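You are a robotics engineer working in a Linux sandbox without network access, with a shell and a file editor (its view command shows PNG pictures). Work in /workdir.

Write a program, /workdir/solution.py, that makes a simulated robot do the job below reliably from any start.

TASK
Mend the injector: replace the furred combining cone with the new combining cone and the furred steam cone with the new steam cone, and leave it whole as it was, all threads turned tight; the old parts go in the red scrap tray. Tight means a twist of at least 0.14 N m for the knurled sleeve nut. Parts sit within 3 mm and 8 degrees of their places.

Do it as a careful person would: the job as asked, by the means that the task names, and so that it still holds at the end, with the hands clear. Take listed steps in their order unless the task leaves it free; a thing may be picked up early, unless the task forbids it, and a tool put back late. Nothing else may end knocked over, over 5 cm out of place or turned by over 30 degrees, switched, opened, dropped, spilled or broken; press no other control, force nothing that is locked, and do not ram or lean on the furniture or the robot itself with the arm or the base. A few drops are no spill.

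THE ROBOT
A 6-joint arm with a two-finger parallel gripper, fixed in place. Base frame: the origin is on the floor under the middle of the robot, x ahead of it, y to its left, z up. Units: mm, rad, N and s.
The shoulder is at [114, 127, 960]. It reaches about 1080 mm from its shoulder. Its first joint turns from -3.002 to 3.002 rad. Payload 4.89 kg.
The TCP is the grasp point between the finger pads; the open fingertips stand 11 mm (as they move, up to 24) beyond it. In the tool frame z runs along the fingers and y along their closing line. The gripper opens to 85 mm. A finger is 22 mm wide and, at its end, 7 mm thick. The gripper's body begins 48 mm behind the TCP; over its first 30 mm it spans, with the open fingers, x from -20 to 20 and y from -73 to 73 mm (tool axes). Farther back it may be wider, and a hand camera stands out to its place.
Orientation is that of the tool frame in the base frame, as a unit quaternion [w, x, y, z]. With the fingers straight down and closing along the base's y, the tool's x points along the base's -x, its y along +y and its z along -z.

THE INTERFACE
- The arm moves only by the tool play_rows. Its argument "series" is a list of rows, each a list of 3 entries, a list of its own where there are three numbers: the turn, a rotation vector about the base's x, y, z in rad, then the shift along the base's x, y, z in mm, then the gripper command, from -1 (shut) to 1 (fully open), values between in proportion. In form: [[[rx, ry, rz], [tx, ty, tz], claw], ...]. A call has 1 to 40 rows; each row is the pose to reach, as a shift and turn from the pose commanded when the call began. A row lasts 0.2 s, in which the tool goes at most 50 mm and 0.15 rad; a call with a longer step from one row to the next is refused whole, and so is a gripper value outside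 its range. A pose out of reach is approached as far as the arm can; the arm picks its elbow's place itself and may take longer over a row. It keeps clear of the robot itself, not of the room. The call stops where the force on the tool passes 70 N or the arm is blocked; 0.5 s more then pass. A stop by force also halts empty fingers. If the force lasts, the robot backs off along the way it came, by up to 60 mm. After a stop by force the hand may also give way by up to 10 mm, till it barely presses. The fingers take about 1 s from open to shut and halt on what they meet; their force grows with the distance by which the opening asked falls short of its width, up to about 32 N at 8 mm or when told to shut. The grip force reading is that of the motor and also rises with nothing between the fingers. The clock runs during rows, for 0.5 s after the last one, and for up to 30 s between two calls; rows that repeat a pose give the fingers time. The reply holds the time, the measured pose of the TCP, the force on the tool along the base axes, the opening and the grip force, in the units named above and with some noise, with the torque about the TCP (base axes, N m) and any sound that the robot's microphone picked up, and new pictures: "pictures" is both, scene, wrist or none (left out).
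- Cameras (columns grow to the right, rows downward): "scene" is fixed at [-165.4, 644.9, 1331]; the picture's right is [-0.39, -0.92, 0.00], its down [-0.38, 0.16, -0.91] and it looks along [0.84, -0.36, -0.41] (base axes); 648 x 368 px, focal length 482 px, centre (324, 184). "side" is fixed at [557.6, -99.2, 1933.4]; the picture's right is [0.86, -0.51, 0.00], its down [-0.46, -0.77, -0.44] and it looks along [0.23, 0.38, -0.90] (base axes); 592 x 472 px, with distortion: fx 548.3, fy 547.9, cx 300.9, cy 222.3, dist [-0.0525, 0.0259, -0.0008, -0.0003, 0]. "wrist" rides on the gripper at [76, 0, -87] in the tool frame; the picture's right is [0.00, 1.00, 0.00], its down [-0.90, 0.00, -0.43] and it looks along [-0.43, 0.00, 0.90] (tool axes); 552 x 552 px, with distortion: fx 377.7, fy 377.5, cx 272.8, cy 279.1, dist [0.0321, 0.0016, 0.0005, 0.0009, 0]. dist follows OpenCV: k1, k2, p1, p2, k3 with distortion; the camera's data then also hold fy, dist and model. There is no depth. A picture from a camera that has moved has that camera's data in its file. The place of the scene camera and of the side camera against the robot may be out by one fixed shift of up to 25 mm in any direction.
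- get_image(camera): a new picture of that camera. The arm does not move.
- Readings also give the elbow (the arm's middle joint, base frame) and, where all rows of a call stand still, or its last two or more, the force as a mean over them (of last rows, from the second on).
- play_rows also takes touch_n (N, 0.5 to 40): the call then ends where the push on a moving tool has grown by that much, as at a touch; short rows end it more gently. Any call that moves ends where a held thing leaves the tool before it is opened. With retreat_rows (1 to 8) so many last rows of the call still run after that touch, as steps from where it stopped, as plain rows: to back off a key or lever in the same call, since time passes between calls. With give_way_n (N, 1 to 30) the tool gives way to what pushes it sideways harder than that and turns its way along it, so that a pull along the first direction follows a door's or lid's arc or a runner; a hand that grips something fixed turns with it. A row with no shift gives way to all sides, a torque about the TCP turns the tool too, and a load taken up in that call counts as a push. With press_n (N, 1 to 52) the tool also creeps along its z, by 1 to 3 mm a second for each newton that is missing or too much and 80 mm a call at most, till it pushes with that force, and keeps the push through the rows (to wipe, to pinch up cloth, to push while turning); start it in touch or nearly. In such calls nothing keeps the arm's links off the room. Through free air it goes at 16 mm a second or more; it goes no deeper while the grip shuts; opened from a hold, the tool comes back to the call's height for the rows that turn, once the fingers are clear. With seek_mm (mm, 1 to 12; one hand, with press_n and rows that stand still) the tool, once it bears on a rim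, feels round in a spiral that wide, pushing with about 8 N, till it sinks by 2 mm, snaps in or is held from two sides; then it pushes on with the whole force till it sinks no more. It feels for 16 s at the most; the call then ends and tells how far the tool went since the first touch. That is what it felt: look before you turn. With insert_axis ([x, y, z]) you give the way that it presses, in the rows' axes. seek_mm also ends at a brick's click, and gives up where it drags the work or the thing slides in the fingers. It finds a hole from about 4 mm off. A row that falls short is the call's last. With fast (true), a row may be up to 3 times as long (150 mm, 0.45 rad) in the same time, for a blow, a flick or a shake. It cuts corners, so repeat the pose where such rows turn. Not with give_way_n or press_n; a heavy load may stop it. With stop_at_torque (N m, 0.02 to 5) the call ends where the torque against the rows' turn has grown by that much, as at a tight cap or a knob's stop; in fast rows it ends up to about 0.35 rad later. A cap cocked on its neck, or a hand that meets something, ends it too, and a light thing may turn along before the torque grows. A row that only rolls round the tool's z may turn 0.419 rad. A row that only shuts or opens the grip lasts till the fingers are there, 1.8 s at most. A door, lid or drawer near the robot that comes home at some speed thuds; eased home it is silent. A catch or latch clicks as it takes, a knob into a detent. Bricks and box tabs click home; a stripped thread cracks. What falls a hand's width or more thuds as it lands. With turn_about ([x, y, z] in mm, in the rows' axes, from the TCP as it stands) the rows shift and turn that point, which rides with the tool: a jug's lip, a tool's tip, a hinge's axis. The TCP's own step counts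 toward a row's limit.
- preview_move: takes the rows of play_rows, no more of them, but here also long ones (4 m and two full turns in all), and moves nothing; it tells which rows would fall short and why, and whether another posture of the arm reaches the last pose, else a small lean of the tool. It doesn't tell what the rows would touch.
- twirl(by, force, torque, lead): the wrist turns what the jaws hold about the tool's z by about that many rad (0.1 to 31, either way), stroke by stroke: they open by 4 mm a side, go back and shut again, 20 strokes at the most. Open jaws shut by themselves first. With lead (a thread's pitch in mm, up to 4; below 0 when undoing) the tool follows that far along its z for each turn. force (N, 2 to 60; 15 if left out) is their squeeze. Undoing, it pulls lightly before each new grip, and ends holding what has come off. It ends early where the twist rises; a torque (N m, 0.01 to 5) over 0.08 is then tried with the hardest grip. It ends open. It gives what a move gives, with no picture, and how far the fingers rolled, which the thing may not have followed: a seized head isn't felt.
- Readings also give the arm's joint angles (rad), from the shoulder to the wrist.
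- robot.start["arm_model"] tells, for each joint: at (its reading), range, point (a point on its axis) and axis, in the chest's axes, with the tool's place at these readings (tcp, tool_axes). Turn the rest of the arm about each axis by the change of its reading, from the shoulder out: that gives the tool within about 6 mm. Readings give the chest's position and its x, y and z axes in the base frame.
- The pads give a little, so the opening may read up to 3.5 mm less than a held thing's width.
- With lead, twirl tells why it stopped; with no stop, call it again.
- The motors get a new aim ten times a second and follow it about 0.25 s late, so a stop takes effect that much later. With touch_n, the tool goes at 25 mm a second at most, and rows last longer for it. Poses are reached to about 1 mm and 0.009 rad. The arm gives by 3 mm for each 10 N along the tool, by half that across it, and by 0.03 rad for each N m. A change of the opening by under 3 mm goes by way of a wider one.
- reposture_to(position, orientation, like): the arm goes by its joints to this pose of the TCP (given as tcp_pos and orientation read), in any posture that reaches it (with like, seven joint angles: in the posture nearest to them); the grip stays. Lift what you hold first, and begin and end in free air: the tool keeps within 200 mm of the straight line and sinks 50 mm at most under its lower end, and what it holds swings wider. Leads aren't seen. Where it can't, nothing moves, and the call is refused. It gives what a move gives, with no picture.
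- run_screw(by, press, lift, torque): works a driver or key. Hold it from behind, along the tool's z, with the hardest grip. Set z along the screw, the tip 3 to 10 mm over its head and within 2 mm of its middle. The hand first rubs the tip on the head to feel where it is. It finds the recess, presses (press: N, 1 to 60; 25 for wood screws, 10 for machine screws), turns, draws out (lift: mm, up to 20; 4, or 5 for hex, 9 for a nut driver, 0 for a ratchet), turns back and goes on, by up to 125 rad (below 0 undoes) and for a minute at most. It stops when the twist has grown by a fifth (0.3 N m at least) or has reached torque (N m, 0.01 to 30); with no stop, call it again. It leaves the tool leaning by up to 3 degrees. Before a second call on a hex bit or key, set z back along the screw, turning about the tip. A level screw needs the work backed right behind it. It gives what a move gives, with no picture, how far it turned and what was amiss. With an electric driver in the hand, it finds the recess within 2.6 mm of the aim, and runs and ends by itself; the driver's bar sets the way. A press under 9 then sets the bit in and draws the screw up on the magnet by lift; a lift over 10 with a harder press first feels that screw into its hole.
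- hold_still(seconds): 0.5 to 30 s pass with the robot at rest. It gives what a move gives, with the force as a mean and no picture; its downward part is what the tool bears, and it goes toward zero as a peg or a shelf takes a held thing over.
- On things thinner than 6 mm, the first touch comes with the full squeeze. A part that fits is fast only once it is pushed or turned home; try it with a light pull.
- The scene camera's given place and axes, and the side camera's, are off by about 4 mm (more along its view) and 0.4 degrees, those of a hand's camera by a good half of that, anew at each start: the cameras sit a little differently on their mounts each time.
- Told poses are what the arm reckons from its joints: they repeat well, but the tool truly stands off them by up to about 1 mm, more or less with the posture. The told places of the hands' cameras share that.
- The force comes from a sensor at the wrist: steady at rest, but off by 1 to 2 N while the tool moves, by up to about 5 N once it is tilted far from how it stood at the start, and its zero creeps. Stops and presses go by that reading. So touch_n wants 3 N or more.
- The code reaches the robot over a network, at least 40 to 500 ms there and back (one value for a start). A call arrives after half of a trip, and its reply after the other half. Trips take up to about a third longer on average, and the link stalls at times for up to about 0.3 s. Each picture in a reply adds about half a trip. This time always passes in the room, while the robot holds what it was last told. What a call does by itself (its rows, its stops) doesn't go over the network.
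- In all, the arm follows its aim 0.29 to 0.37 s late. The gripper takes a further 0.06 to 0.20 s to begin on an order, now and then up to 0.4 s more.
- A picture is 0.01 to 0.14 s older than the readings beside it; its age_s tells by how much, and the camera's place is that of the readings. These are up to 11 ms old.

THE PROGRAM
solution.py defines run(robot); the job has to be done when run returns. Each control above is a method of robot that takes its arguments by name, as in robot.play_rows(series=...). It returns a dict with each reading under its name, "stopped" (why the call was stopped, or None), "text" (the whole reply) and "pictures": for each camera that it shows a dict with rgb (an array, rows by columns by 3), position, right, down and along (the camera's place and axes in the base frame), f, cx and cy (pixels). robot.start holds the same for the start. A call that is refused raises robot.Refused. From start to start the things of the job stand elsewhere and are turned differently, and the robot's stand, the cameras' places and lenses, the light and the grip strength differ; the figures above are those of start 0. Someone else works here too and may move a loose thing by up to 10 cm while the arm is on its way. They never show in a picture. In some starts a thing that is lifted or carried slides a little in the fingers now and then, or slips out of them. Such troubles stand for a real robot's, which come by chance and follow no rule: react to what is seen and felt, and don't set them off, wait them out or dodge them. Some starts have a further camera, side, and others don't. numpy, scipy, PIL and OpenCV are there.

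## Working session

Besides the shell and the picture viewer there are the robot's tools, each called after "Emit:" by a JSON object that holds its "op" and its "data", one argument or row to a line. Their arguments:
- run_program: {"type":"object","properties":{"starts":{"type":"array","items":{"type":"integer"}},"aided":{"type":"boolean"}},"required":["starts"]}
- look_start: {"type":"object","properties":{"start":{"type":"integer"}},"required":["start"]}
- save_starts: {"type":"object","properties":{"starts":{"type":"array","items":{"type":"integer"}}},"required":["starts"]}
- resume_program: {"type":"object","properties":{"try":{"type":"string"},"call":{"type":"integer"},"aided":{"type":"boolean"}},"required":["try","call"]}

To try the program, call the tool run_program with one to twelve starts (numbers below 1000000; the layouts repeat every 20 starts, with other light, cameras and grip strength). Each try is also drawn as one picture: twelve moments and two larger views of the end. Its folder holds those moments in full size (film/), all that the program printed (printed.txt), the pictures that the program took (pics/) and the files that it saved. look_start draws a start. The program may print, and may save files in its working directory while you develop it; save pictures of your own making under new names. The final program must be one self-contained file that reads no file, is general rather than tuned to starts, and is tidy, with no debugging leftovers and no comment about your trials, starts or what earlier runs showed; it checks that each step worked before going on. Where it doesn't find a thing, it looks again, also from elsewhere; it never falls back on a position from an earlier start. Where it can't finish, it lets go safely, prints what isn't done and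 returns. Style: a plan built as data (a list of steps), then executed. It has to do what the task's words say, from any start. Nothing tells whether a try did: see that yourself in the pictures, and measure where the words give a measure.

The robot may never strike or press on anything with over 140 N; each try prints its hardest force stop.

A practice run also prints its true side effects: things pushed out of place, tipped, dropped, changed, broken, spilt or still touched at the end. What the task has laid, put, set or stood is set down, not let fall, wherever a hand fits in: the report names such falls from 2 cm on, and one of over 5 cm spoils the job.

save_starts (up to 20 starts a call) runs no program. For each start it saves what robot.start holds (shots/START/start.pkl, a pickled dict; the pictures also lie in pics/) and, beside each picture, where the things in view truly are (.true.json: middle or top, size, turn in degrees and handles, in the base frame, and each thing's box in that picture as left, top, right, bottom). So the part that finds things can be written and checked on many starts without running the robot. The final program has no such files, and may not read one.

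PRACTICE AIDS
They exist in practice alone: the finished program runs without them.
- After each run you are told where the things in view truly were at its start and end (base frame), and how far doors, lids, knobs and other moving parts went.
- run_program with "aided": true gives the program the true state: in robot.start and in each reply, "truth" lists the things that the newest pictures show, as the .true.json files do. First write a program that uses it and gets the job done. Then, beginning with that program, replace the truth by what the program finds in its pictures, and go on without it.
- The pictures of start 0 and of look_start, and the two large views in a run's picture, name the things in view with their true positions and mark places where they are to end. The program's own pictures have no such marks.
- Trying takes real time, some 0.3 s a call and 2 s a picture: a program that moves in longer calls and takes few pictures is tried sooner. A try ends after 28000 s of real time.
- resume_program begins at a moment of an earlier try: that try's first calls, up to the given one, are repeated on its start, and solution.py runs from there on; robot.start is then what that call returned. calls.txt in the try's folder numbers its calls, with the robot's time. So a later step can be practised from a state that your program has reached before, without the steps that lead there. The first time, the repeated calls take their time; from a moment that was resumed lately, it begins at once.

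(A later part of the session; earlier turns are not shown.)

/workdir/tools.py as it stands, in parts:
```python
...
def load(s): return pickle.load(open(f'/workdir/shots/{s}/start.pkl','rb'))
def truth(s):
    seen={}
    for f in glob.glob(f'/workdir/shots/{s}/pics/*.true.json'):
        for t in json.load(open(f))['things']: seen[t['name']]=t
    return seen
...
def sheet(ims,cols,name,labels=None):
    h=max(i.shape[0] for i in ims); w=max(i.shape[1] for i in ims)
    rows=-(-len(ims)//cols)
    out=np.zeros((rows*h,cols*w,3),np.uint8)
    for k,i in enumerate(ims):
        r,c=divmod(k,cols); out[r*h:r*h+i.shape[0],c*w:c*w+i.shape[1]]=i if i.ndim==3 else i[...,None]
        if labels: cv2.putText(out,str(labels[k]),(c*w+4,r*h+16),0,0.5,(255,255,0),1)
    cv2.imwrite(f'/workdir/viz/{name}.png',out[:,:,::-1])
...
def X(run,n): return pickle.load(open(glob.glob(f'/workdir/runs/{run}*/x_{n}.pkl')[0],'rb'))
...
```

```bash
cd /workdir && ls && cat src/1_model.py
```

```text
body.py
off.py
pics
runs
shots
solution.py
src
start0
t1.py
tools.py
viz
xlib.py
"""Mend the injector: swap both furred cones for the new ones and screw the sleeve nut tight again.

The job is the list PLAN at the end of this file. Everything is found with the wrist camera, which
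is calibrated on the injector itself; heights are confirmed by touch. Lengths are in mm, angles in
rad. A part's pose is the middle of its head's face and its axis, from the head towards the tip.
"""
import itertools
from collections import namedtuple
from dataclasses import dataclass
from functools import cached_property, lru_cache

import cv2
import numpy as np
from scipy.optimize import least_squares
from scipy.spatial.transform import Rotation

UP = np.array([0.0, 0.0, 1.0])
Pose = namedtuple("Pose", "at axis")
ToolPose = namedtuple("ToolPose", "tcp axes")


class Mishap(Exception):
    """Something did not go as planned; the step can be tried again after a fresh look."""


# ---------------------------------------------------------------- the things of the job

@dataclass(frozen=True)
class Shape:
    """A turned part. Profiles and rings are (depth below the head's face, radius)."""
    pieces: tuple       # convex stretches of the profile, the head first
    rings: tuple        # circular edges that show on the head's face
    seat: float         # height of the head's face over the bench when the part is home
    depths: tuple = ()  # how far the fingertips may reach down the upright head, best first
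    sag: float = 0.0    # how steeply the axis points down when the part lies on its side

    @property
    def head(self):
        return self.pieces[0][-1][0]

    @property
    def radius(self):
        return self.pieces[0][-1][1]

    @property
    def length(self):
        return self.pieces[-1][-1][0]


SLEEVE = Shape(pieces=(((0, 11.3), (2.3, 13.5), (42, 13.6)),),
               rings=((0, 11.3), (0, 3.0)), seat=112, depths=(32, 24, 16))
COMBINING = Shape(pieces=(((0, 7.0), (0.5, 7.5), (13, 7.5)), ((13, 5.2), (20, 5.2), (28, 3.3))),
                  rings=((0, 7.0), (0, 5.0), (1.2, 3.9)), seat=92, depths=(11, 9, 7), sag=0.26)
STEAM = Shape(pieces=(((0, 4.9), (1.2, 6.0), (15, 6.0)), ((15, 3.6), (22, 2.2))),
              rings=((0, 4.9), (0, 3.8), (1.4, 2.4), (1.2, 6.0)), seat=107, depths=(12, 9, 7))
MOUTH = Shape(pieces=(((0, 9.0), (9, 9.5)),), rings=((0, 9.0), (0, 6.4), (1.2, 5.3)), seat=79)

Part = namedtuple("Part", "name shape colour")
BODY = Part("injector body", MOUTH, "brass")
NUT = Part("sleeve nut", SLEEVE, "brass")
OLD_STEAM = Part("furred steam cone", STEAM, "furred")
OLD_COMBINING = Part("furred combining cone", COMBINING, "furred")
NEW_STEAM = Part("new steam cone", STEAM, "brass")
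NEW_COMBINING = Part("new combining cone", COMBINING, "brass")

Slab = namedtuple("Slab", "name colour length width height")
TRAY = Slab("scrap tray", "red", 150, 110, 28)
BASE = Slab("injector base", "blue", 110, 80, 23)
BOARD = Slab("cone board", "pale", 150, 90, 10)
TRAY_FLOOR = 4
BOARD_SOCKETS = ((0, 10, 21), (45, 11.5, 26))  # (place along the board, radius, height)
TALL = 300                                     # height given to whatever is not recognised

THREAD_PITCH = 1.0
TIGHT_TORQUE = 0.20   # N m; the job asks for 0.14 at least
LEAST_TORQUE = 0.16


# ---------------------------------------------------------------- geometry

def unit(vector):
    return vector / np.linalg.norm(vector, axis=-1, keepdims=True)


def level(angle):
    """Horizontal unit vector(s) with the given heading."""
    return np.stack([np.cos(angle), np.sin(angle), np.zeros_like(angle, dtype=float)], axis=-1)


def heading(vector):
    return np.arctan2(vector[..., 1], vector[..., 0])


def wrap(angle):
    return (angle + np.pi) % (2 * np.pi) - np.pi


def grid(*ranges):
    return np.array(list(itertools.product(*ranges)), dtype=float)


def tool_axes(yaw, lean=0.0):
    """Tool pointing down with its camera facing along yaw; lean swings the fingers that way."""
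    yaw, lean = np.broadcast_arrays(np.asarray(yaw, float), np.asarray(lean, float))
    y = level(yaw + np.pi / 2)
    z = level(yaw) * np.sin(lean)[..., None] - UP * np.cos(lean)[..., None]
    return np.stack([np.cross(y, z), y, z], axis=-1)


def spokes(axis, count):
    """Unit vectors all round the axis (or axes), at right angles to it."""
    first = unit(np.cross(axis, [0.31, 0.89, 0.33]))
    second = np.cross(axis, first)
    angles = np.linspace(0, 2 * np.pi, count, endpoint=False)[:, None]
    return first[..., None, :] * np.cos(angles) + second[..., None, :] * np.sin(angles)


def outline(shape, pose):
    """Points on each convex piece of a part."""
    around = spokes(pose.axis, 16)
    return [np.concatenate([pose.at + depth * pose.axis + radius * around for depth, radius in piece])
            for piece in shape.pieces]


def middle(shape, pose):
    return pose.at + pose.axis * shape.length / 2


def resting(shape, centre, axis, floor):
    """Pose of a part that rests on a level surface with its middle over a given spot."""
    at = np.array([centre[0], centre[1], 0.0]) - axis * shape.length / 2
    lowest = min(at[2] + depth * axis[2] - radius * np.hypot(axis[0], axis[1])
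                 for piece in shape.pieces for depth, radius in piece)
    return Pose(at + UP * (floor - lowest), axis)


def lying_axis(angle, sag):
    return level(angle) * np.cos(sag) - UP * np.sin(sag)


def is_upright(pose):
    return pose.axis[2] < -0.8


def climb(score, start, steps, halvings):
    """Pattern search for the best of score, which rates a batch of parameter rows."""
    best, steps = np.array(start, float), np.array(steps, float)
    moves = np.vstack([np.eye(len(best)), -np.eye(len(best))])
    top = score(best[None])[0]
    for _ in range(halvings):
        for _ in range(8):
            trials = best + moves * steps
            scores = score(trials)
            if scores.max() <= top:
                break
            best, top = trials[scores.argmax()], scores.max()
        steps /= 2
    return best, top


# ---------------------------------------------------------------- the hand

PAD_HALF_WIDTH = 11
PAD_LENGTH = 38


def fingertip(opening):
    """How far the fingertips stand beyond the TCP; they swing on links as the hand shuts."""
    return np.sqrt(57.2 ** 2 - (opening / 2 - 5.5) ** 2) - 32.7


def hand_boxes(opening):
    """Boxes (lower corner, upper corner) in the tool frame that hold the fingers and their links."""
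    half, tip = opening / 2, fingertip(opening)
    one_side = [((-11, half, tip - 7), (11, half + 7.5, tip)),
                ((-11, half, tip - PAD_LENGTH), (11, half + 13, tip - 7)),
                ((-20, half, tip - 54), (20, half + 32, tip - PAD_LENGTH)),
                ((-22, 0, -100), (22, 76, min(tip - 54, -40)))]
    return one_side + [((low[0], -high[1], low[2]), (high[0], -low[1], high[2])) for low, high in one_side]


@lru_cache(maxsize=None)
def hand_points(opening):
    """Points on the outside of the hand, dense on the fingers and padded farther back."""
    camera, plug = ((38, -24, -122), (105, 24, -76)), ((-61, -24, -124), (-33, 24, -74))
    points = []
    for low, high in hand_boxes(opening) + [camera, plug]:
        spacing = 4 if high[2] > -10 else 16
        lattice = grid(*[np.linspace(a, b, int(np.ceil((b - a) / spacing)) + 1) for a, b in zip(low, high)])
        on_faces = (np.isclose(lattice, low) | np.isclose(lattice, high)).sum(axis=1)
        points.append(lattice[on_faces >= (2 if high[2] > -10 else 1)])
    points += [43 * spokes(UP, 14) - UP * back for back in (95, 130, 170, 210, 250, 290)]
    return np.concatenate(points).astype(np.float32)
```

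```bash
cd /workdir && cat src/2_vision.py
```

```text
# ---------------------------------------------------------------- pictures

class View:
    """One undistorted wrist picture. mount (shift, turn) is the shared correction of the camera."""

    def __init__(self, picture, tool, opening, mount):
        self.tool, self.opening, self.mount = tool, opening, mount
        self.lens = np.array([[picture["f"], 0, picture["cx"]],
                              [0, picture.get("fy", picture["f"]), picture["cy"]], [0, 0, 1]])
        self.told_position = np.array(picture["position"], float)
        self.told_axes = np.column_stack([picture["right"], picture["down"], picture["along"]])
        rgb = cv2.undistort(picture["rgb"], self.lens, np.array(picture.get("dist", [0] * 5), float))
        self.log = np.log(cv2.GaussianBlur(rgb.astype(np.float32), (0, 0), 0.6) + 6)
        smooth = cv2.GaussianBlur(self.log, (0, 0), 0.6)
        self.bright = smooth[..., 1]
        self.yellowness = smooth[..., 1] - smooth[..., 2]
        self.redness = smooth[..., 0] - smooth[..., 1]
        self.place_camera()

    def place_camera(self):
        self.position = self.told_position + self.told_axes @ self.mount[:3]
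        self.axes = self.told_axes @ Rotation.from_rotvec(self.mount[3:]).as_matrix()

    def pixels(self, points):
        seen = (points - self.position) @ (self.axes @ self.lens.T)
        return seen[..., :2] / np.maximum(seen[..., 2:], 1.0)

    def mm_per_pixel(self, point):
        return max((point - self.position) @ self.axes[:, 2], 1.0) / self.lens[0, 0]

    def sample(self, image, points):
        flat = self.pixels(points).astype(np.float32).reshape(-1, 2)
        rows = np.resize(flat, (len(flat) // 1024 + 1, 1024, 2))
        values = cv2.remap(image, rows, None, cv2.INTER_LINEAR)
        return values.reshape(-1, *image.shape[2:])[:len(flat)].reshape(points.shape[:-1] + image.shape[2:])

    def flatten(self, image, area, height):
        """The image laid out on a level plane, on the cells of an Area."""
        cells = np.column_stack([[area.step, 0, 0], [0, area.step, 0],
                                 np.append(area.corner, height) - self.position])
        seen = self.lens @ self.axes.T @ cells
        return cv2.warpPerspective(image.astype(np.float32), seen, (area.size, area.size),
                                   flags=cv2.INTER_LINEAR | cv2.WARP_INVERSE_MAP)

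    def shows(self, point):
        return self.sample(self.free, point[None])[0] > 0.5

    @cached_property
    def free(self):
        """1 where the picture shows the room, 0 on its border and where the hand hides it."""
        mask = np.zeros(self.bright.shape, np.uint8)
        mask[8:-8, 8:-8] = 1
        for low, high in hand_boxes(self.opening):
            corners = grid(*zip(np.array(low) - 2.5, np.array(high) + 2.5))
            pixels = self.pixels(self.tool.tcp + corners @ self.tool.axes.T)
            cv2.fillConvexPoly(mask, cv2.convexHull(np.clip(pixels, -3000, 3000).astype(np.int32)), 0)
        return mask.astype(np.float32)

    @cached_property
    def wood(self):
        warmth = self.yellowness + self.redness
        return (warmth > 0.15) & (self.yellowness > 0.0) & (self.redness > 0.04) & (self.redness < 0.45)

    @cached_property
    def red(self):
        return (self.redness > 0.45) & (self.yellowness < 0.25)

    @cached_property
    def blue(self):
        return (self.yellowness < -0.22) & (self.redness < -0.15)

    @cached_property
    def pale(self):
        wood = self.wood & (self.yellowness < 0.42) & (self.free > 0)
        if wood.sum() < 500:
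            return wood
        return wood & (self.bright > np.percentile(self.bright[wood], 30) + 0.55)

    @cached_property
    def brass(self):
        """0 to 1: how much yellower than the wood round it a pixel is, or whether it glints."""
        plain = (self.wood & (self.yellowness < 0.38)).astype(np.float32)
        share = cv2.blur(plain, (61, 61)) + 0.02
        background = (cv2.blur(self.yellowness * plain, (61, 61)) + 0.02 * 0.2) / share
        yellow = np.clip((self.yellowness - background - 0.08) / 0.26, 0, 1) * (self.redness < 0.75)
        glint = (self.bright > 5.45) & (self.redness < 0.08) & (self.yellowness > 0.1)
        return np.maximum(yellow, glint).astype(np.float32)

    @cached_property
    def furred(self):
        """0 to 1: how well a pixel matches the grey-green of scale."""
        grey = np.clip((0.07 - self.redness) / 0.06, 0, 1) * (self.redness > -0.25)
        return (grey * np.clip((self.yellowness + 0.2) / 0.1, 0, 1)).astype(np.float32)


class Area:
    """A square of cells on the bench; arrays over it are indexed [y, x]."""

    def __init__(self, centre, reach, step):
        self.step, self.size = step, int(2 * reach / step)
        self.corner = np.array(centre[:2], float) - reach

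    def cells(self, points):
        return (np.asarray(points)[..., :2] - self.corner) / self.step

    def places(self, cells):
        return self.corner + np.asarray(cells) * self.step

    def look_up(self, values, points, *leading):
        cells = np.clip(np.rint(self.cells(points)), 0, self.size - 1).astype(int)
        return values[(*leading, cells[..., 1], cells[..., 0])]


def blobs(mask, least_area):
    contours, _ = cv2.findContours(mask.astype(np.uint8), cv2.RETR_EXTERNAL, cv2.CHAIN_APPROX_SIMPLE)
    return [contour for contour in contours if cv2.contourArea(contour) >= least_area]


def disc(radius):
    return cv2.getStructuringElement(cv2.MORPH_ELLIPSE, (2 * radius + 1, 2 * radius + 1))


# ---------------------------------------------------------------- finding slabs

Placed = namedtuple("Placed", "centre yaw")


def footprints(views, slab, area, bench):
    """Per cell: how many views show the slab's colour both at its foot and top, and how many could."""
    votes = np.zeros((2, area.size, area.size), np.float32)
    for view in views:
        solid = np.zeros(view.bright.shape, np.uint8)
        mask = cv2.morphologyEx(getattr(view, slab.colour).astype(np.uint8), cv2.MORPH_OPEN, disc(1))
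        cv2.drawContours(solid, blobs(mask, 150), -1, 1, cv2.FILLED)
        for count, image in zip(votes, (solid * view.free, view.free)):
            count += np.minimum(*[view.flatten(image, area, bench + rise) for rise in (0, slab.height)])
    return votes


def find_slab(views, slab, area, bench):
    """Where a rectangle of the slab's colour and size stands, and its misfit; or None."""
    shown, seen = footprints(views, slab, area, bench)
    mask = (shown > 0.6 * seen) & (shown > min(len(views), 2) - 0.5)
    found = []
    for contour in blobs(mask, 0.5 * slab.length * slab.width / area.step ** 2):
        cell, sides, degrees = cv2.minAreaRect(contour)
        yaw = np.radians(degrees + (90 if sides[1] > sides[0] else 0))
        misfit = np.abs(np.sort(sides) * area.step - (slab.width, slab.length)).sum()
        found.append((misfit, Placed(np.append(area.places(cell), bench), yaw)))
    misfit, placed = min(found, key=lambda entry: entry[0], default=(np.inf, None))
    return placed if misfit < 30 else None


def find_bench_height(views, area, heights):
    """The height at which two views agree best on a tray-sized red patch, or None."""
    def agreement(height):
        if find_slab(views, TRAY, area, height) is None:
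            return 0.0
        shown, seen = footprints(views, TRAY, area, height)
        return (shown > 1.5).sum() / ((shown > 0.5) & (seen > 1.5)).sum()

    agreements = [agreement(height) for height in heights]
    return heights[int(np.argmax(agreements))] if max(agreements) > 0.6 else None


# ---------------------------------------------------------------- finding parts

def edge_strength(view, at, axis, rings, near_side_only=False):
    """Mean strength (0 to 1) of the picture's edges on the rings, for a batch of poses."""
    around = spokes(axis, 32)
    gap = 0.9 * view.mm_per_pixel(at.mean(axis=0))
    weight = np.ones(around.shape[:-1])
    if near_side_only:
        towards = view.position - at
        towards = unit(towards - axis * (towards * axis).sum(axis=-1, keepdims=True))
        weight = np.clip((around * towards[:, None]).sum(axis=-1) - 0.4, 0, 1)
    total = 0.0
    for depth, radius in rings:
        centres = (at + depth * axis)[:, None]
        inner, outer = (view.sample(view.log, centres + (radius + side) * around) for side in (-gap, gap))
        step = np.linalg.norm(inner - outer, axis=-1)
        total = total + (weight * step / (step + 0.3)).sum(axis=-1) / weight.sum(axis=-1)
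    return total / len(rings)


def spot_rings(view, shape, guess, reach):
    """Middle of an upright part's face, sought at the height of guess, and how clear it stands out."""
    def strength(shifts):
        at = guess + np.pad(shifts, ((0, 0), (0, 1)))
        return edge_strength(view, at, -UP, shape.rings)

    step = 1.2 * view.mm_per_pixel(guess)
    line = np.arange(-reach, reach + step, step)
    shifts = grid(line, line)
    strengths = strength(shifts)
    shift, top = climb(strength, shifts[strengths.argmax()], (step / 2, step / 2), 4)
    return guess + np.append(shift, 0), top - np.median(strengths)


def triangulate(views, spots, height, doubt):
    """The point where the sight lines to the spots meet, near a height; and their worst miss."""
    rows, values = [UP[None] * 0.3 / doubt], [[height * 0.3 / doubt]]
    for view, spot in zip(views, spots):
        sight = unit(spot - view.position)
        rows.append(np.eye(3) - np.outer(sight, sight))
        values.append(rows[-1] @ spot)
    point = np.linalg.lstsq(np.vstack(rows), np.concatenate(values), rcond=None)[0]
    return point, max(np.linalg.norm(row @ point - value) for row, value in zip(rows[1:], values[1:]))


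def solve_mount(views, pixels, point, height_doubt):
    """Correct the camera's mount so that one point explains the pixels; gives the point and misfit."""
    mount = views[0].mount

    def residuals(values):
        mount[:] = values[3:]
        errors = []
        for view, pixel in zip(views, pixels):
            view.place_camera()
            errors.append((view.pixels(values[:3]) - pixel) * view.mm_per_pixel(point) / 0.15)
        return np.concatenate(errors + [values[3:6] / 3, values[6:] / 0.005, [(values[2] - point[2]) / height_doubt]])

    best = least_squares(residuals, np.concatenate([point, mount]), x_scale=[1] * 6 + [0.005] * 3).x
    return best[:3], 0.15 * np.abs(residuals(best)[:2 * len(views)]).max()


class Silhouettes:
    """Compares a part's outline with the patches of its colour round one place in several views."""
    SIZE = 112

    def __init__(self, views, part, centre):
        self.shape, self.patches = part.shape, []
        for view in views:
            if not view.shows(centre):
                continue
            zoom = view.mm_per_pixel(centre) * self.SIZE / (2.4 * part.shape.length)
            offset = self.SIZE / 2 - zoom * view.pixels(centre)
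            warp = np.column_stack([zoom * np.eye(2), offset])
            may_hide = view.blue | view.red
            colour, weight = (cv2.warpAffine(image.astype(np.float32), warp, (self.SIZE, self.SIZE))
                              for image in (getattr(view, part.colour), view.free * (1 - 0.6 * may_hide)))
            self.patches.append((view, zoom, offset, colour, weight, (2 * colour - 1) * weight))

    def masks(self, pose):
        pieces = outline(self.shape, pose)
        for view, zoom, offset, *_ in self.patches:
            mask = np.zeros((self.SIZE, self.SIZE), np.uint8)
            for piece in pieces:
                pixels = (16 * (view.pixels(piece) * zoom + offset)).astype(np.int32)
                cv2.fillConvexPoly(mask, cv2.convexHull(pixels), 1, shift=4)
            yield mask

    def gain(self, pose):
        return sum(float((mask * patch[-1]).sum()) for mask, patch in zip(self.masks(pose), self.patches))

    def overlap(self, pose):
        """Share of the outline and of the colour round it that coincide, in the better views."""
        shares = []
        for mask, (*_, colour, weight, _) in zip(self.masks(pose), self.patches):
            near = cv2.dilate(mask, disc(12))
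            shares.append((mask * colour * weight).sum() / (np.maximum(mask, near * colour) * weight + 1e-6).sum())
        return float(np.mean(sorted(shares)[len(shares) // 3:]))


def fit_part(views, part, centre, floors):
    """Best pose of a part resting near centre, standing on either end or lying; and its overlap."""
    shape, silhouettes = part.shape, Silhouettes(views, part, centre)
    if len(silhouettes.patches) < min(len(views), 2):
        return None, 0.0
    fits = []
    for sag, floor in itertools.product({np.pi / 2, -np.pi / 2, 0.0, shape.sag}, floors):
        def pose(values):
            return resting(shape, values, lying_axis(values[2], sag), floor)

        def gain(rows):
            return np.array([silhouettes.gain(pose(row)) for row in rows])

        angles = [0.0] if abs(sag) > 1 else np.arange(0, 2 * np.pi, np.pi / 6)
        starts = grid([centre[0]], [centre[1]], angles)
        starts[:, :2] += level(starts[:, 2])[:, :2] * np.cos(sag) * 0.1 * shape.length
        best, top = climb(gain, starts[gain(starts).argmax()], (2.4, 2.4, 0.24), 4)
        fits.append((top, pose(best)))
    best = max(fits, key=lambda fit: fit[0])[1]
    return best, silhouettes.overlap(best)


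def colour_spots(views, colour, area, bench, allowed):
    """Places low over the bench at which most views show the colour, the clearest first."""
    rises, maps = (7, 16, 26, 36), []
    for rise in rises:
        shown = sum(view.flatten(getattr(view, colour) * view.free, area, bench + rise) for view in views)
        seen = sum(view.flatten(view.free, area, bench + rise) for view in views)
        share = shown / np.maximum(seen, min(len(views), 2))
        maps.append(cv2.GaussianBlur(share, (0, 0), 3 / area.step) * allowed)
    best = np.max(maps, axis=0)
    spots = []
    while best.max() > 0.3 and len(spots) < 12:
        row, column = np.unravel_index(best.argmax(), best.shape)
        rise = rises[int(np.argmax([layer[row, column] for layer in maps]))]
        spots.append(np.append(area.places((column, row)), bench + rise))
        cv2.circle(best, (int(column), int(row)), int(15 / area.step), 0, -1)
    return spots
```

```bash
cd /workdir && cat tools.py off.py t1.py xlib.py
```

```text
import pickle,json,glob,cv2,numpy as np
def load(s): return pickle.load(open(f'/workdir/shots/{s}/start.pkl','rb'))
def truth(s):
    seen={}
    for f in glob.glob(f'/workdir/shots/{s}/pics/*.true.json'):
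        for t in json.load(open(f))['things']: seen[t['name']]=t
    return seen
def proj(p,X):
    X=np.atleast_2d(np.array(X,float))-np.array(p['position'])
    x=X@np.array(p['right']);y=X@np.array(p['down']);z=X@np.array(p['along'])
    x=x/z;y=y/z
    d=p.get('dist',[0]*5); r2=x*x+y*y
    k=1+d[0]*r2+d[1]*r2*r2+d[4]*r2**3
    xd=x*k+2*d[2]*x*y+d[3]*(r2+2*x*x); yd=y*k+d[2]*(r2+2*y*y)+2*d[3]*x*y
    return np.stack([p['f']*xd+p['cx'],p.get('fy',p['f'])*yd+p['cy']],1)
def ortho(p,x0,x1,y0,y1,z,res):
    xs=np.arange(x0,x1,res);ys=np.arange(y1,y0,-res)
    X,Y=np.meshgrid(xs,ys)
    uv=proj(p,np.stack([X.ravel(),Y.ravel(),np.full(X.size,z)],1)).reshape(X.shape+(2,)).astype(np.float32)
    return cv2.remap(p['rgb'],uv[...,0],uv[...,1],cv2.INTER_CUBIC)
def sheet(ims,cols,name,labels=None):
    h=max(i.shape[0] for i in ims); w=max(i.shape[1] for i in ims)
    rows=-(-len(ims)//cols)
    out=np.zeros((rows*h,cols*w,3),np.uint8)
    for k,i in enumerate(ims):
        r,c=divmod(k,cols); out[r*h:r*h+i.shape[0],c*w:c*w+i.shape[1]]=i if i.ndim==3 else i[...,None]
        if labels: cv2.putText(out,str(labels[k]),(c*w+4,r*h+16),0,0.5,(255,255,0),1)
    cv2.imwrite(f'/workdir/viz/{name}.png',out[:,:,::-1])
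def crop(im,u,v,r,z):
    M=np.array([[z,0,-(u-r)*z],[0,z,-(v-r)*z]],float)
    return cv2.warpAffine(im,M,(int(2*r*z),int(2*r*z)),flags=cv2.INTER_CUBIC)
def X(run,n): return pickle.load(open(glob.glob(f'/workdir/runs/{run}*/x_{n}.pkl')[0],'rb'))
def ray(p,uv):
    K=np.array([[p['f'],0,p['cx']],[0,p.get('fy',p['f']),p['cy']],[0,0,1.]])
    n=cv2.undistortPoints(np.array(uv,float).reshape(-1,1,2),K,np.array(p.get('dist',[0.]*5),float)).reshape(-1,2)
    d=n[:,:1]*np.array(p['right'])+n[:,1:]*np.array(p['down'])+np.array(p['along'])
    return d/np.linalg.norm(d,axis=1,keepdims=True)
def tri(obs):
    A=np.zeros((3,3));b=np.zeros(3)
    for p,uv in obs:
        d=ray(p,uv)[0];M=np.eye(3)-np.outer(d,d);A+=M;b+=M@np.array(p['position'])
    return np.linalg.solve(A,b)
def onz(p,uv,z):
    d=ray(p,uv);o=np.array(p['position']);return o+d*((z-o[2])/d[:,2:])
from tools import *
import time
exec(open('src/1_model.py').read()+open('src/2_vision.py').read())
def V(run,n,mount):
    x=X(run,n);l=x['last'];q=l['orientation']
    return View(x['pic'],ToolPose(np.array(l['tcp_pos']),Rotation.from_quat(q[1:]+q[:1]).as_matrix()),l['gripper_width'],mount)
np.set_printoptions(precision=2,suppress=True,linewidth=200)
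from off import *
for s in (4,9,14,17,25,31):
    run=f'006_start{s}';T=pickle.load(open(f'runs/{run}/truth.pkl','rb'));mount=np.zeros(6)
    nut=np.array(T['knurled sleeve nut']['centre'])+[0,0,21]
    ks=[V(run,f'k{i}',mount) for i in range(7)];ks=[v for v in ks if v.shows(nut) and v.mm_per_pixel(nut)<0.65]
    sp=[spot_rings(v,SLEEVE,nut,7) for v in ks]
    px=[v.pixels(a) for v,(a,_) in zip(ks,sp)]
    p0,m0=solve_mount(ks,px,nut,20); p,m=solve_mount(ks,px,nut,0.2)
    print(s,'clear',np.array([c for _,c in sp]),'free',p0-nut,round(m0,2),'fixed',p-nut,round(m,2),mount[:3],mount[3:]*1000)
    vs=[V(run,f's{i}',mount) for i in range(6)]
    area=Area(nut,520,1);t=time.time()
    for sl in (TRAY,BASE,BOARD):
        P=find_slab(vs,sl,area,860); print('   ',sl.name,P and (P.centre[:2],round(np.degrees(P.yaw))),end='')
    print('  z',find_bench_height(vs[1:3],Area(nut,600,4),np.arange(700,1000,6)),round(time.time()-t,1))
    t=time.time()
    a2=Area(nut,400,2)
    sps=colour_spots(vs,'brass',a2,860,1.0)
    for c in sps:
        print('      spot',c,end=' ')
        for part in (NEW_COMBINING,NEW_STEAM):
            po,ov=fit_part(vs,part,c,(860,870))
            if po: print(f'{ov:.2f}',middle(part.shape,po).round(1),po.axis,end=' | ')
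        print()
    print('   t',round(time.time()-t,1))
    for part,pre,nm in ((NEW_COMBINING,'c','new combining cone'),(NEW_STEAM,'m','new steam cone')):
        c=np.array(T[nm]['centre']);cs=[V(run,f'{pre}{i}',mount) for i in range(3)]
        po,ov=fit_part(cs,part,c+[2,-1,0],(860,870)); print('   close',nm,T[nm]['tilt'],f'{ov:.2f}',middle(part.shape,po)-c,po.axis,end=' ')
        if is_upright(po):
            sp=[spot_rings(v,part.shape,po.at,4) for v in cs];p,m=triangulate(cs,[a for a,_ in sp],po.at[2],5)
            print('ring',p-c-UP*part.shape.length/2,round(m,2),np.array([c for _,c in sp]),end='')
        print()
import numpy as np, cv2, pickle, time
from scipy.spatial.transform import Rotation as Rot
def q2R(q): return Rot.from_quat([q[1],q[2],q[3],q[0]])
def down(yaw,lean=0.0):
    return Rot.from_euler('z',yaw)*Rot.from_quat([0,1,0,0])*Rot.from_euler('y',lean)
class A:
    def __init__(s,robot):
        s.r=robot; s.last=robot.start; s.claw=1.0; s.n=0
    def upd(s,rep,tag=''):
        s.last=rep
        log(tag,'|',' '.join(l for l in rep['text'].split('\n') if not l.startswith(('chest','elbow','joint','orient'))).replace('ft_','').replace('gripper_','').replace('tcp_',''), short(rep))
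        return rep
    @property
    def p(s): return np.array(s.last['tcp_pos'],float)
    @property
    def R(s): return q2R(s.last['orientation'])
    def move(s,p=None,R=None,claw=None,step=40,tag='move',hold=0,**kw):
        if claw is not None: s.claw=claw
        dp=np.zeros(3) if p is None else np.array(p,float)-s.p
        dr=np.zeros(3) if R is None else (R*s.R.inv()).as_rotvec()
        n=int(max(1,np.ceil(np.linalg.norm(dp)/step),np.ceil(np.linalg.norm(dr)/0.13)))
        rows=[[list(dr*(i+1)/n),list(dp*(i+1)/n),s.claw] for i in range(n)]
        rows+=[rows[-1]]*hold
        return s.upd(s.r.play_rows(series=rows,**kw),tag)
    def grip(s,w,**kw):
        s.claw=max(-1,w/42.5-1)
        return s.upd(s.r.play_rows(series=[[[0,0,0],[0,0,0],s.claw]],**kw),'grip')
    def snap(s,name,cam='wrist'):
        rep=s.r.get_image(camera=cam)
        pic=rep['pictures'][cam]
        pickle.dump({'pic':pic,'rep':{k:v for k,v in rep.items() if k!='pictures'},'last':{k:v for k,v in s.last.items() if k!='pictures'}},open(f'x_{name}.pkl','wb'))
        log('snap',name,short(rep))
        return rep
def tr(rep): return {t['name']:t for t in rep['truth']}

def log(*a):
    with open('log.txt','a') as f: print(*a,file=f)
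def short(rep):
    return ' '.join(f"[{t['name']} {t['centre']} y{t['yaw']} t{t['tilt']}]" for t in rep.get('truth',[]) if t['name'].endswith(('cone','sleeve nut')) and 'centre' in t) if rep.get('pictures') else ''
```

View /workdir/start0/pics/000_side.png

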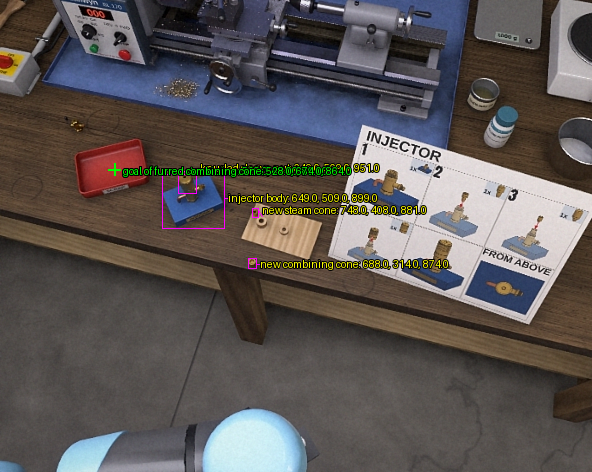

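```bash
cd /workdir && ls viz runs runs/006_start4 && cat body.py && python3 -c "
from tools import *
s=load(0)
print(s['arm_model'])
print({k:v for k,v in s['pictures']['wrist'].items() if k!='rgb'})
for k,v in truth(0).items(): print(v)
"
```

```text
runs:
002_start0
003_start0
004_start0
005_start0
006_start14
006_start17
006_start25
006_start31
006_start4
006_start9

runs/006_start4:
calls.txt
film
film.png
log.txt
pics
printed.txt
solution.py
truth.pkl
x_c0.pkl
x_c1.pkl
x_c2.pkl
x_k0.pkl
x_k1.pkl
x_k2.pkl
x_k3.pkl
x_k4.pkl
x_k5.pkl
x_k6.pkl
x_m0.pkl
x_m1.pkl
x_m2.pkl
x_s0.pkl
x_s1.pkl
x_s2.pkl
x_s3.pkl
x_s4.pkl
x_s5.pkl

viz:
card0.png
over0a.png
over0b.png
over1a.png
over1b.png
over2a.png
over2b.png
over3a.png
over3b.png
s.png
s2.png
top0.png
top1.png
top2.png
top3.png
def run(robot):
    a=A(robot)
    T=tr(robot.start)
    pickle.dump(T,open('truth.pkl','wb'))
    nut=np.array(T['knurled sleeve nut']['centre']); cc=np.array(T['new combining cone']['centre']); sc=np.array(T['new steam cone']['centre'])
    yaw=np.arctan2(nut[1],nut[0]); u=np.array([np.cos(yaw),np.sin(yaw),0]); t=np.array([u[1],-u[0],0]); Z=np.array([0,0,1.])
    n0=nut*[1,1,0]
    a.move(a.p*[1,1,0]+1200*Z,step=50)
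    for i,(tt,aa) in enumerate([(-130,-110),(-60,-20),(30,-110),(110,-20),(190,-110),(260,-20)]):
        a.move(n0+tt*t+aa*u+1200*Z,down(yaw),step=50); a.snap(f's{i}')
    a.move(n0+1200*Z,down(yaw),step=50)
    for i,(dy,h,off) in enumerate([(0,130,0),(0,40,0),(-1.5,40,0),(-1.5,110,0),(1.5,110,0),(1.5,40,0),(0,60,1)]):
        a.move(n0+(972+h)*Z+off*40*t,down(yaw+dy),step=50); a.snap(f'k{i}')
    tb=np.array([1,-1,0])/2**.5
    for nm,c in (('c',cc),('m',sc)):
        for i,(y,o) in enumerate([(45,90),(0,70),(-45,50)] if nm=='c' else [(-45,50),(0,70),(45,90)]):
            a.move(c*[1,1,0]-o*tb+1015*Z,down(np.radians(y)),step=50); a.snap(f'{nm}{i}')
{'at': [-0.40579, -0.05812, 0.0, 1.51931, 1.46154, 1.57027, -0.40684], 'range': [[-2.96706, 2.96706], [-1.65806, 1.95477], [0.0, 0.0], [0.03491, 2.86234], [-1.15192, 4.76475], [-2.96706, 2.96706], [-3.05433, 3.05433]], 'point': [[60.0, 0.0, 0.0], [114.5, 126.8, 0.0], [114.5, 126.8, 0.0], [40.1, 16.2, 424.3], [398.1, -137.7, 467.2], [448.2, -21.0, 467.2], [540.1, -60.4, 367.2]], 'axis': [[0.0, 0.0, 1.0], [0.3948, 0.9188, 0.0], [0.0, 0.0, 0.0], [0.3948, 0.9188, 0.0], [-0.3948, -0.9188, 0.0], [-0.9188, 0.3948, -0.0003], [0.0005, 0.0003, -1.0]], 'slides': [False, False, False, False, False, False, False], 'tcp': [540.2, -60.4, 225.2], 'tool_axes': [[-1.0, -0.001, -0.0005], [-0.001, 1.0, 0.0003], [0.0005, 0.0003, -1.0]]}
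{'position': array([ 464.9,  -60.1, 1272. ]), 'right': array([-9.e-04,  1.e+00, -0.e+00]), 'down': array([9.015e-01, 8.000e-04, 4.329e-01]), 'along': array([ 4.329e-01,  4.000e-04, -9.015e-01]), 'f': 377.7, 'cx': 272.8, 'cy': 279.1, 'fy': 377.5, 'dist': array([0.0321, 0.0016, 0.0005, 0.0009, 0.    ]), 'model': 'radial', 'age_s': 0.022}
{'name': 'injector body', 'centre': [649.0, 509.0, 899.0], 'size': [110.0, 80.0, 79.0], 'yaw': -5.0, 'tilt': 0, 'foot_top_z': [860.0, 939.0], 'box': [202, 192, 253, 240]}
{'name': 'new combining cone', 'centre': [688.0, 314.0, 874.0], 'size': [15.0, 15.0, 28.0], 'yaw': 82.0, 'tilt': 0, 'foot_top_z': [860.0, 888.0], 'box': [310, 184, 318, 198]}
{'name': 'new steam cone', 'centre': [748.0, 408.0, 881.0], 'size': [12.0, 12.0, 22.0], 'yaw': -176.0, 'tilt': 0, 'foot_top_z': [870.0, 892.0], 'box': [260, 180, 266, 190]}
{'name': 'knurled sleeve nut', 'centre': [649.0, 509.0, 951.0], 'size': [28.0, 28.0, 42.0], 'yaw': -5.0, 'tilt': 0, 'foot_top_z': [930.0, 972.0], 'box': [214, 168, 232, 194]}
{'name': 'red scrap tray', 'top': [528.0, 674.0, 864.0], 'size': [136.0, 96.0], 'yaw': 166.0}
```

```bash
cd /workdir && python3 -c "
from tools import *
ims=[];lab=[]
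for s in (4,17):
    for i in (0,2,4,5):
        ims.append(X(f'006_start{s}',f's{i}')['pic']['rgb']);lab.append(f'{s} s{i}')
sheet(ims,4,'s',lab)
"
```

```text
(no output)
```

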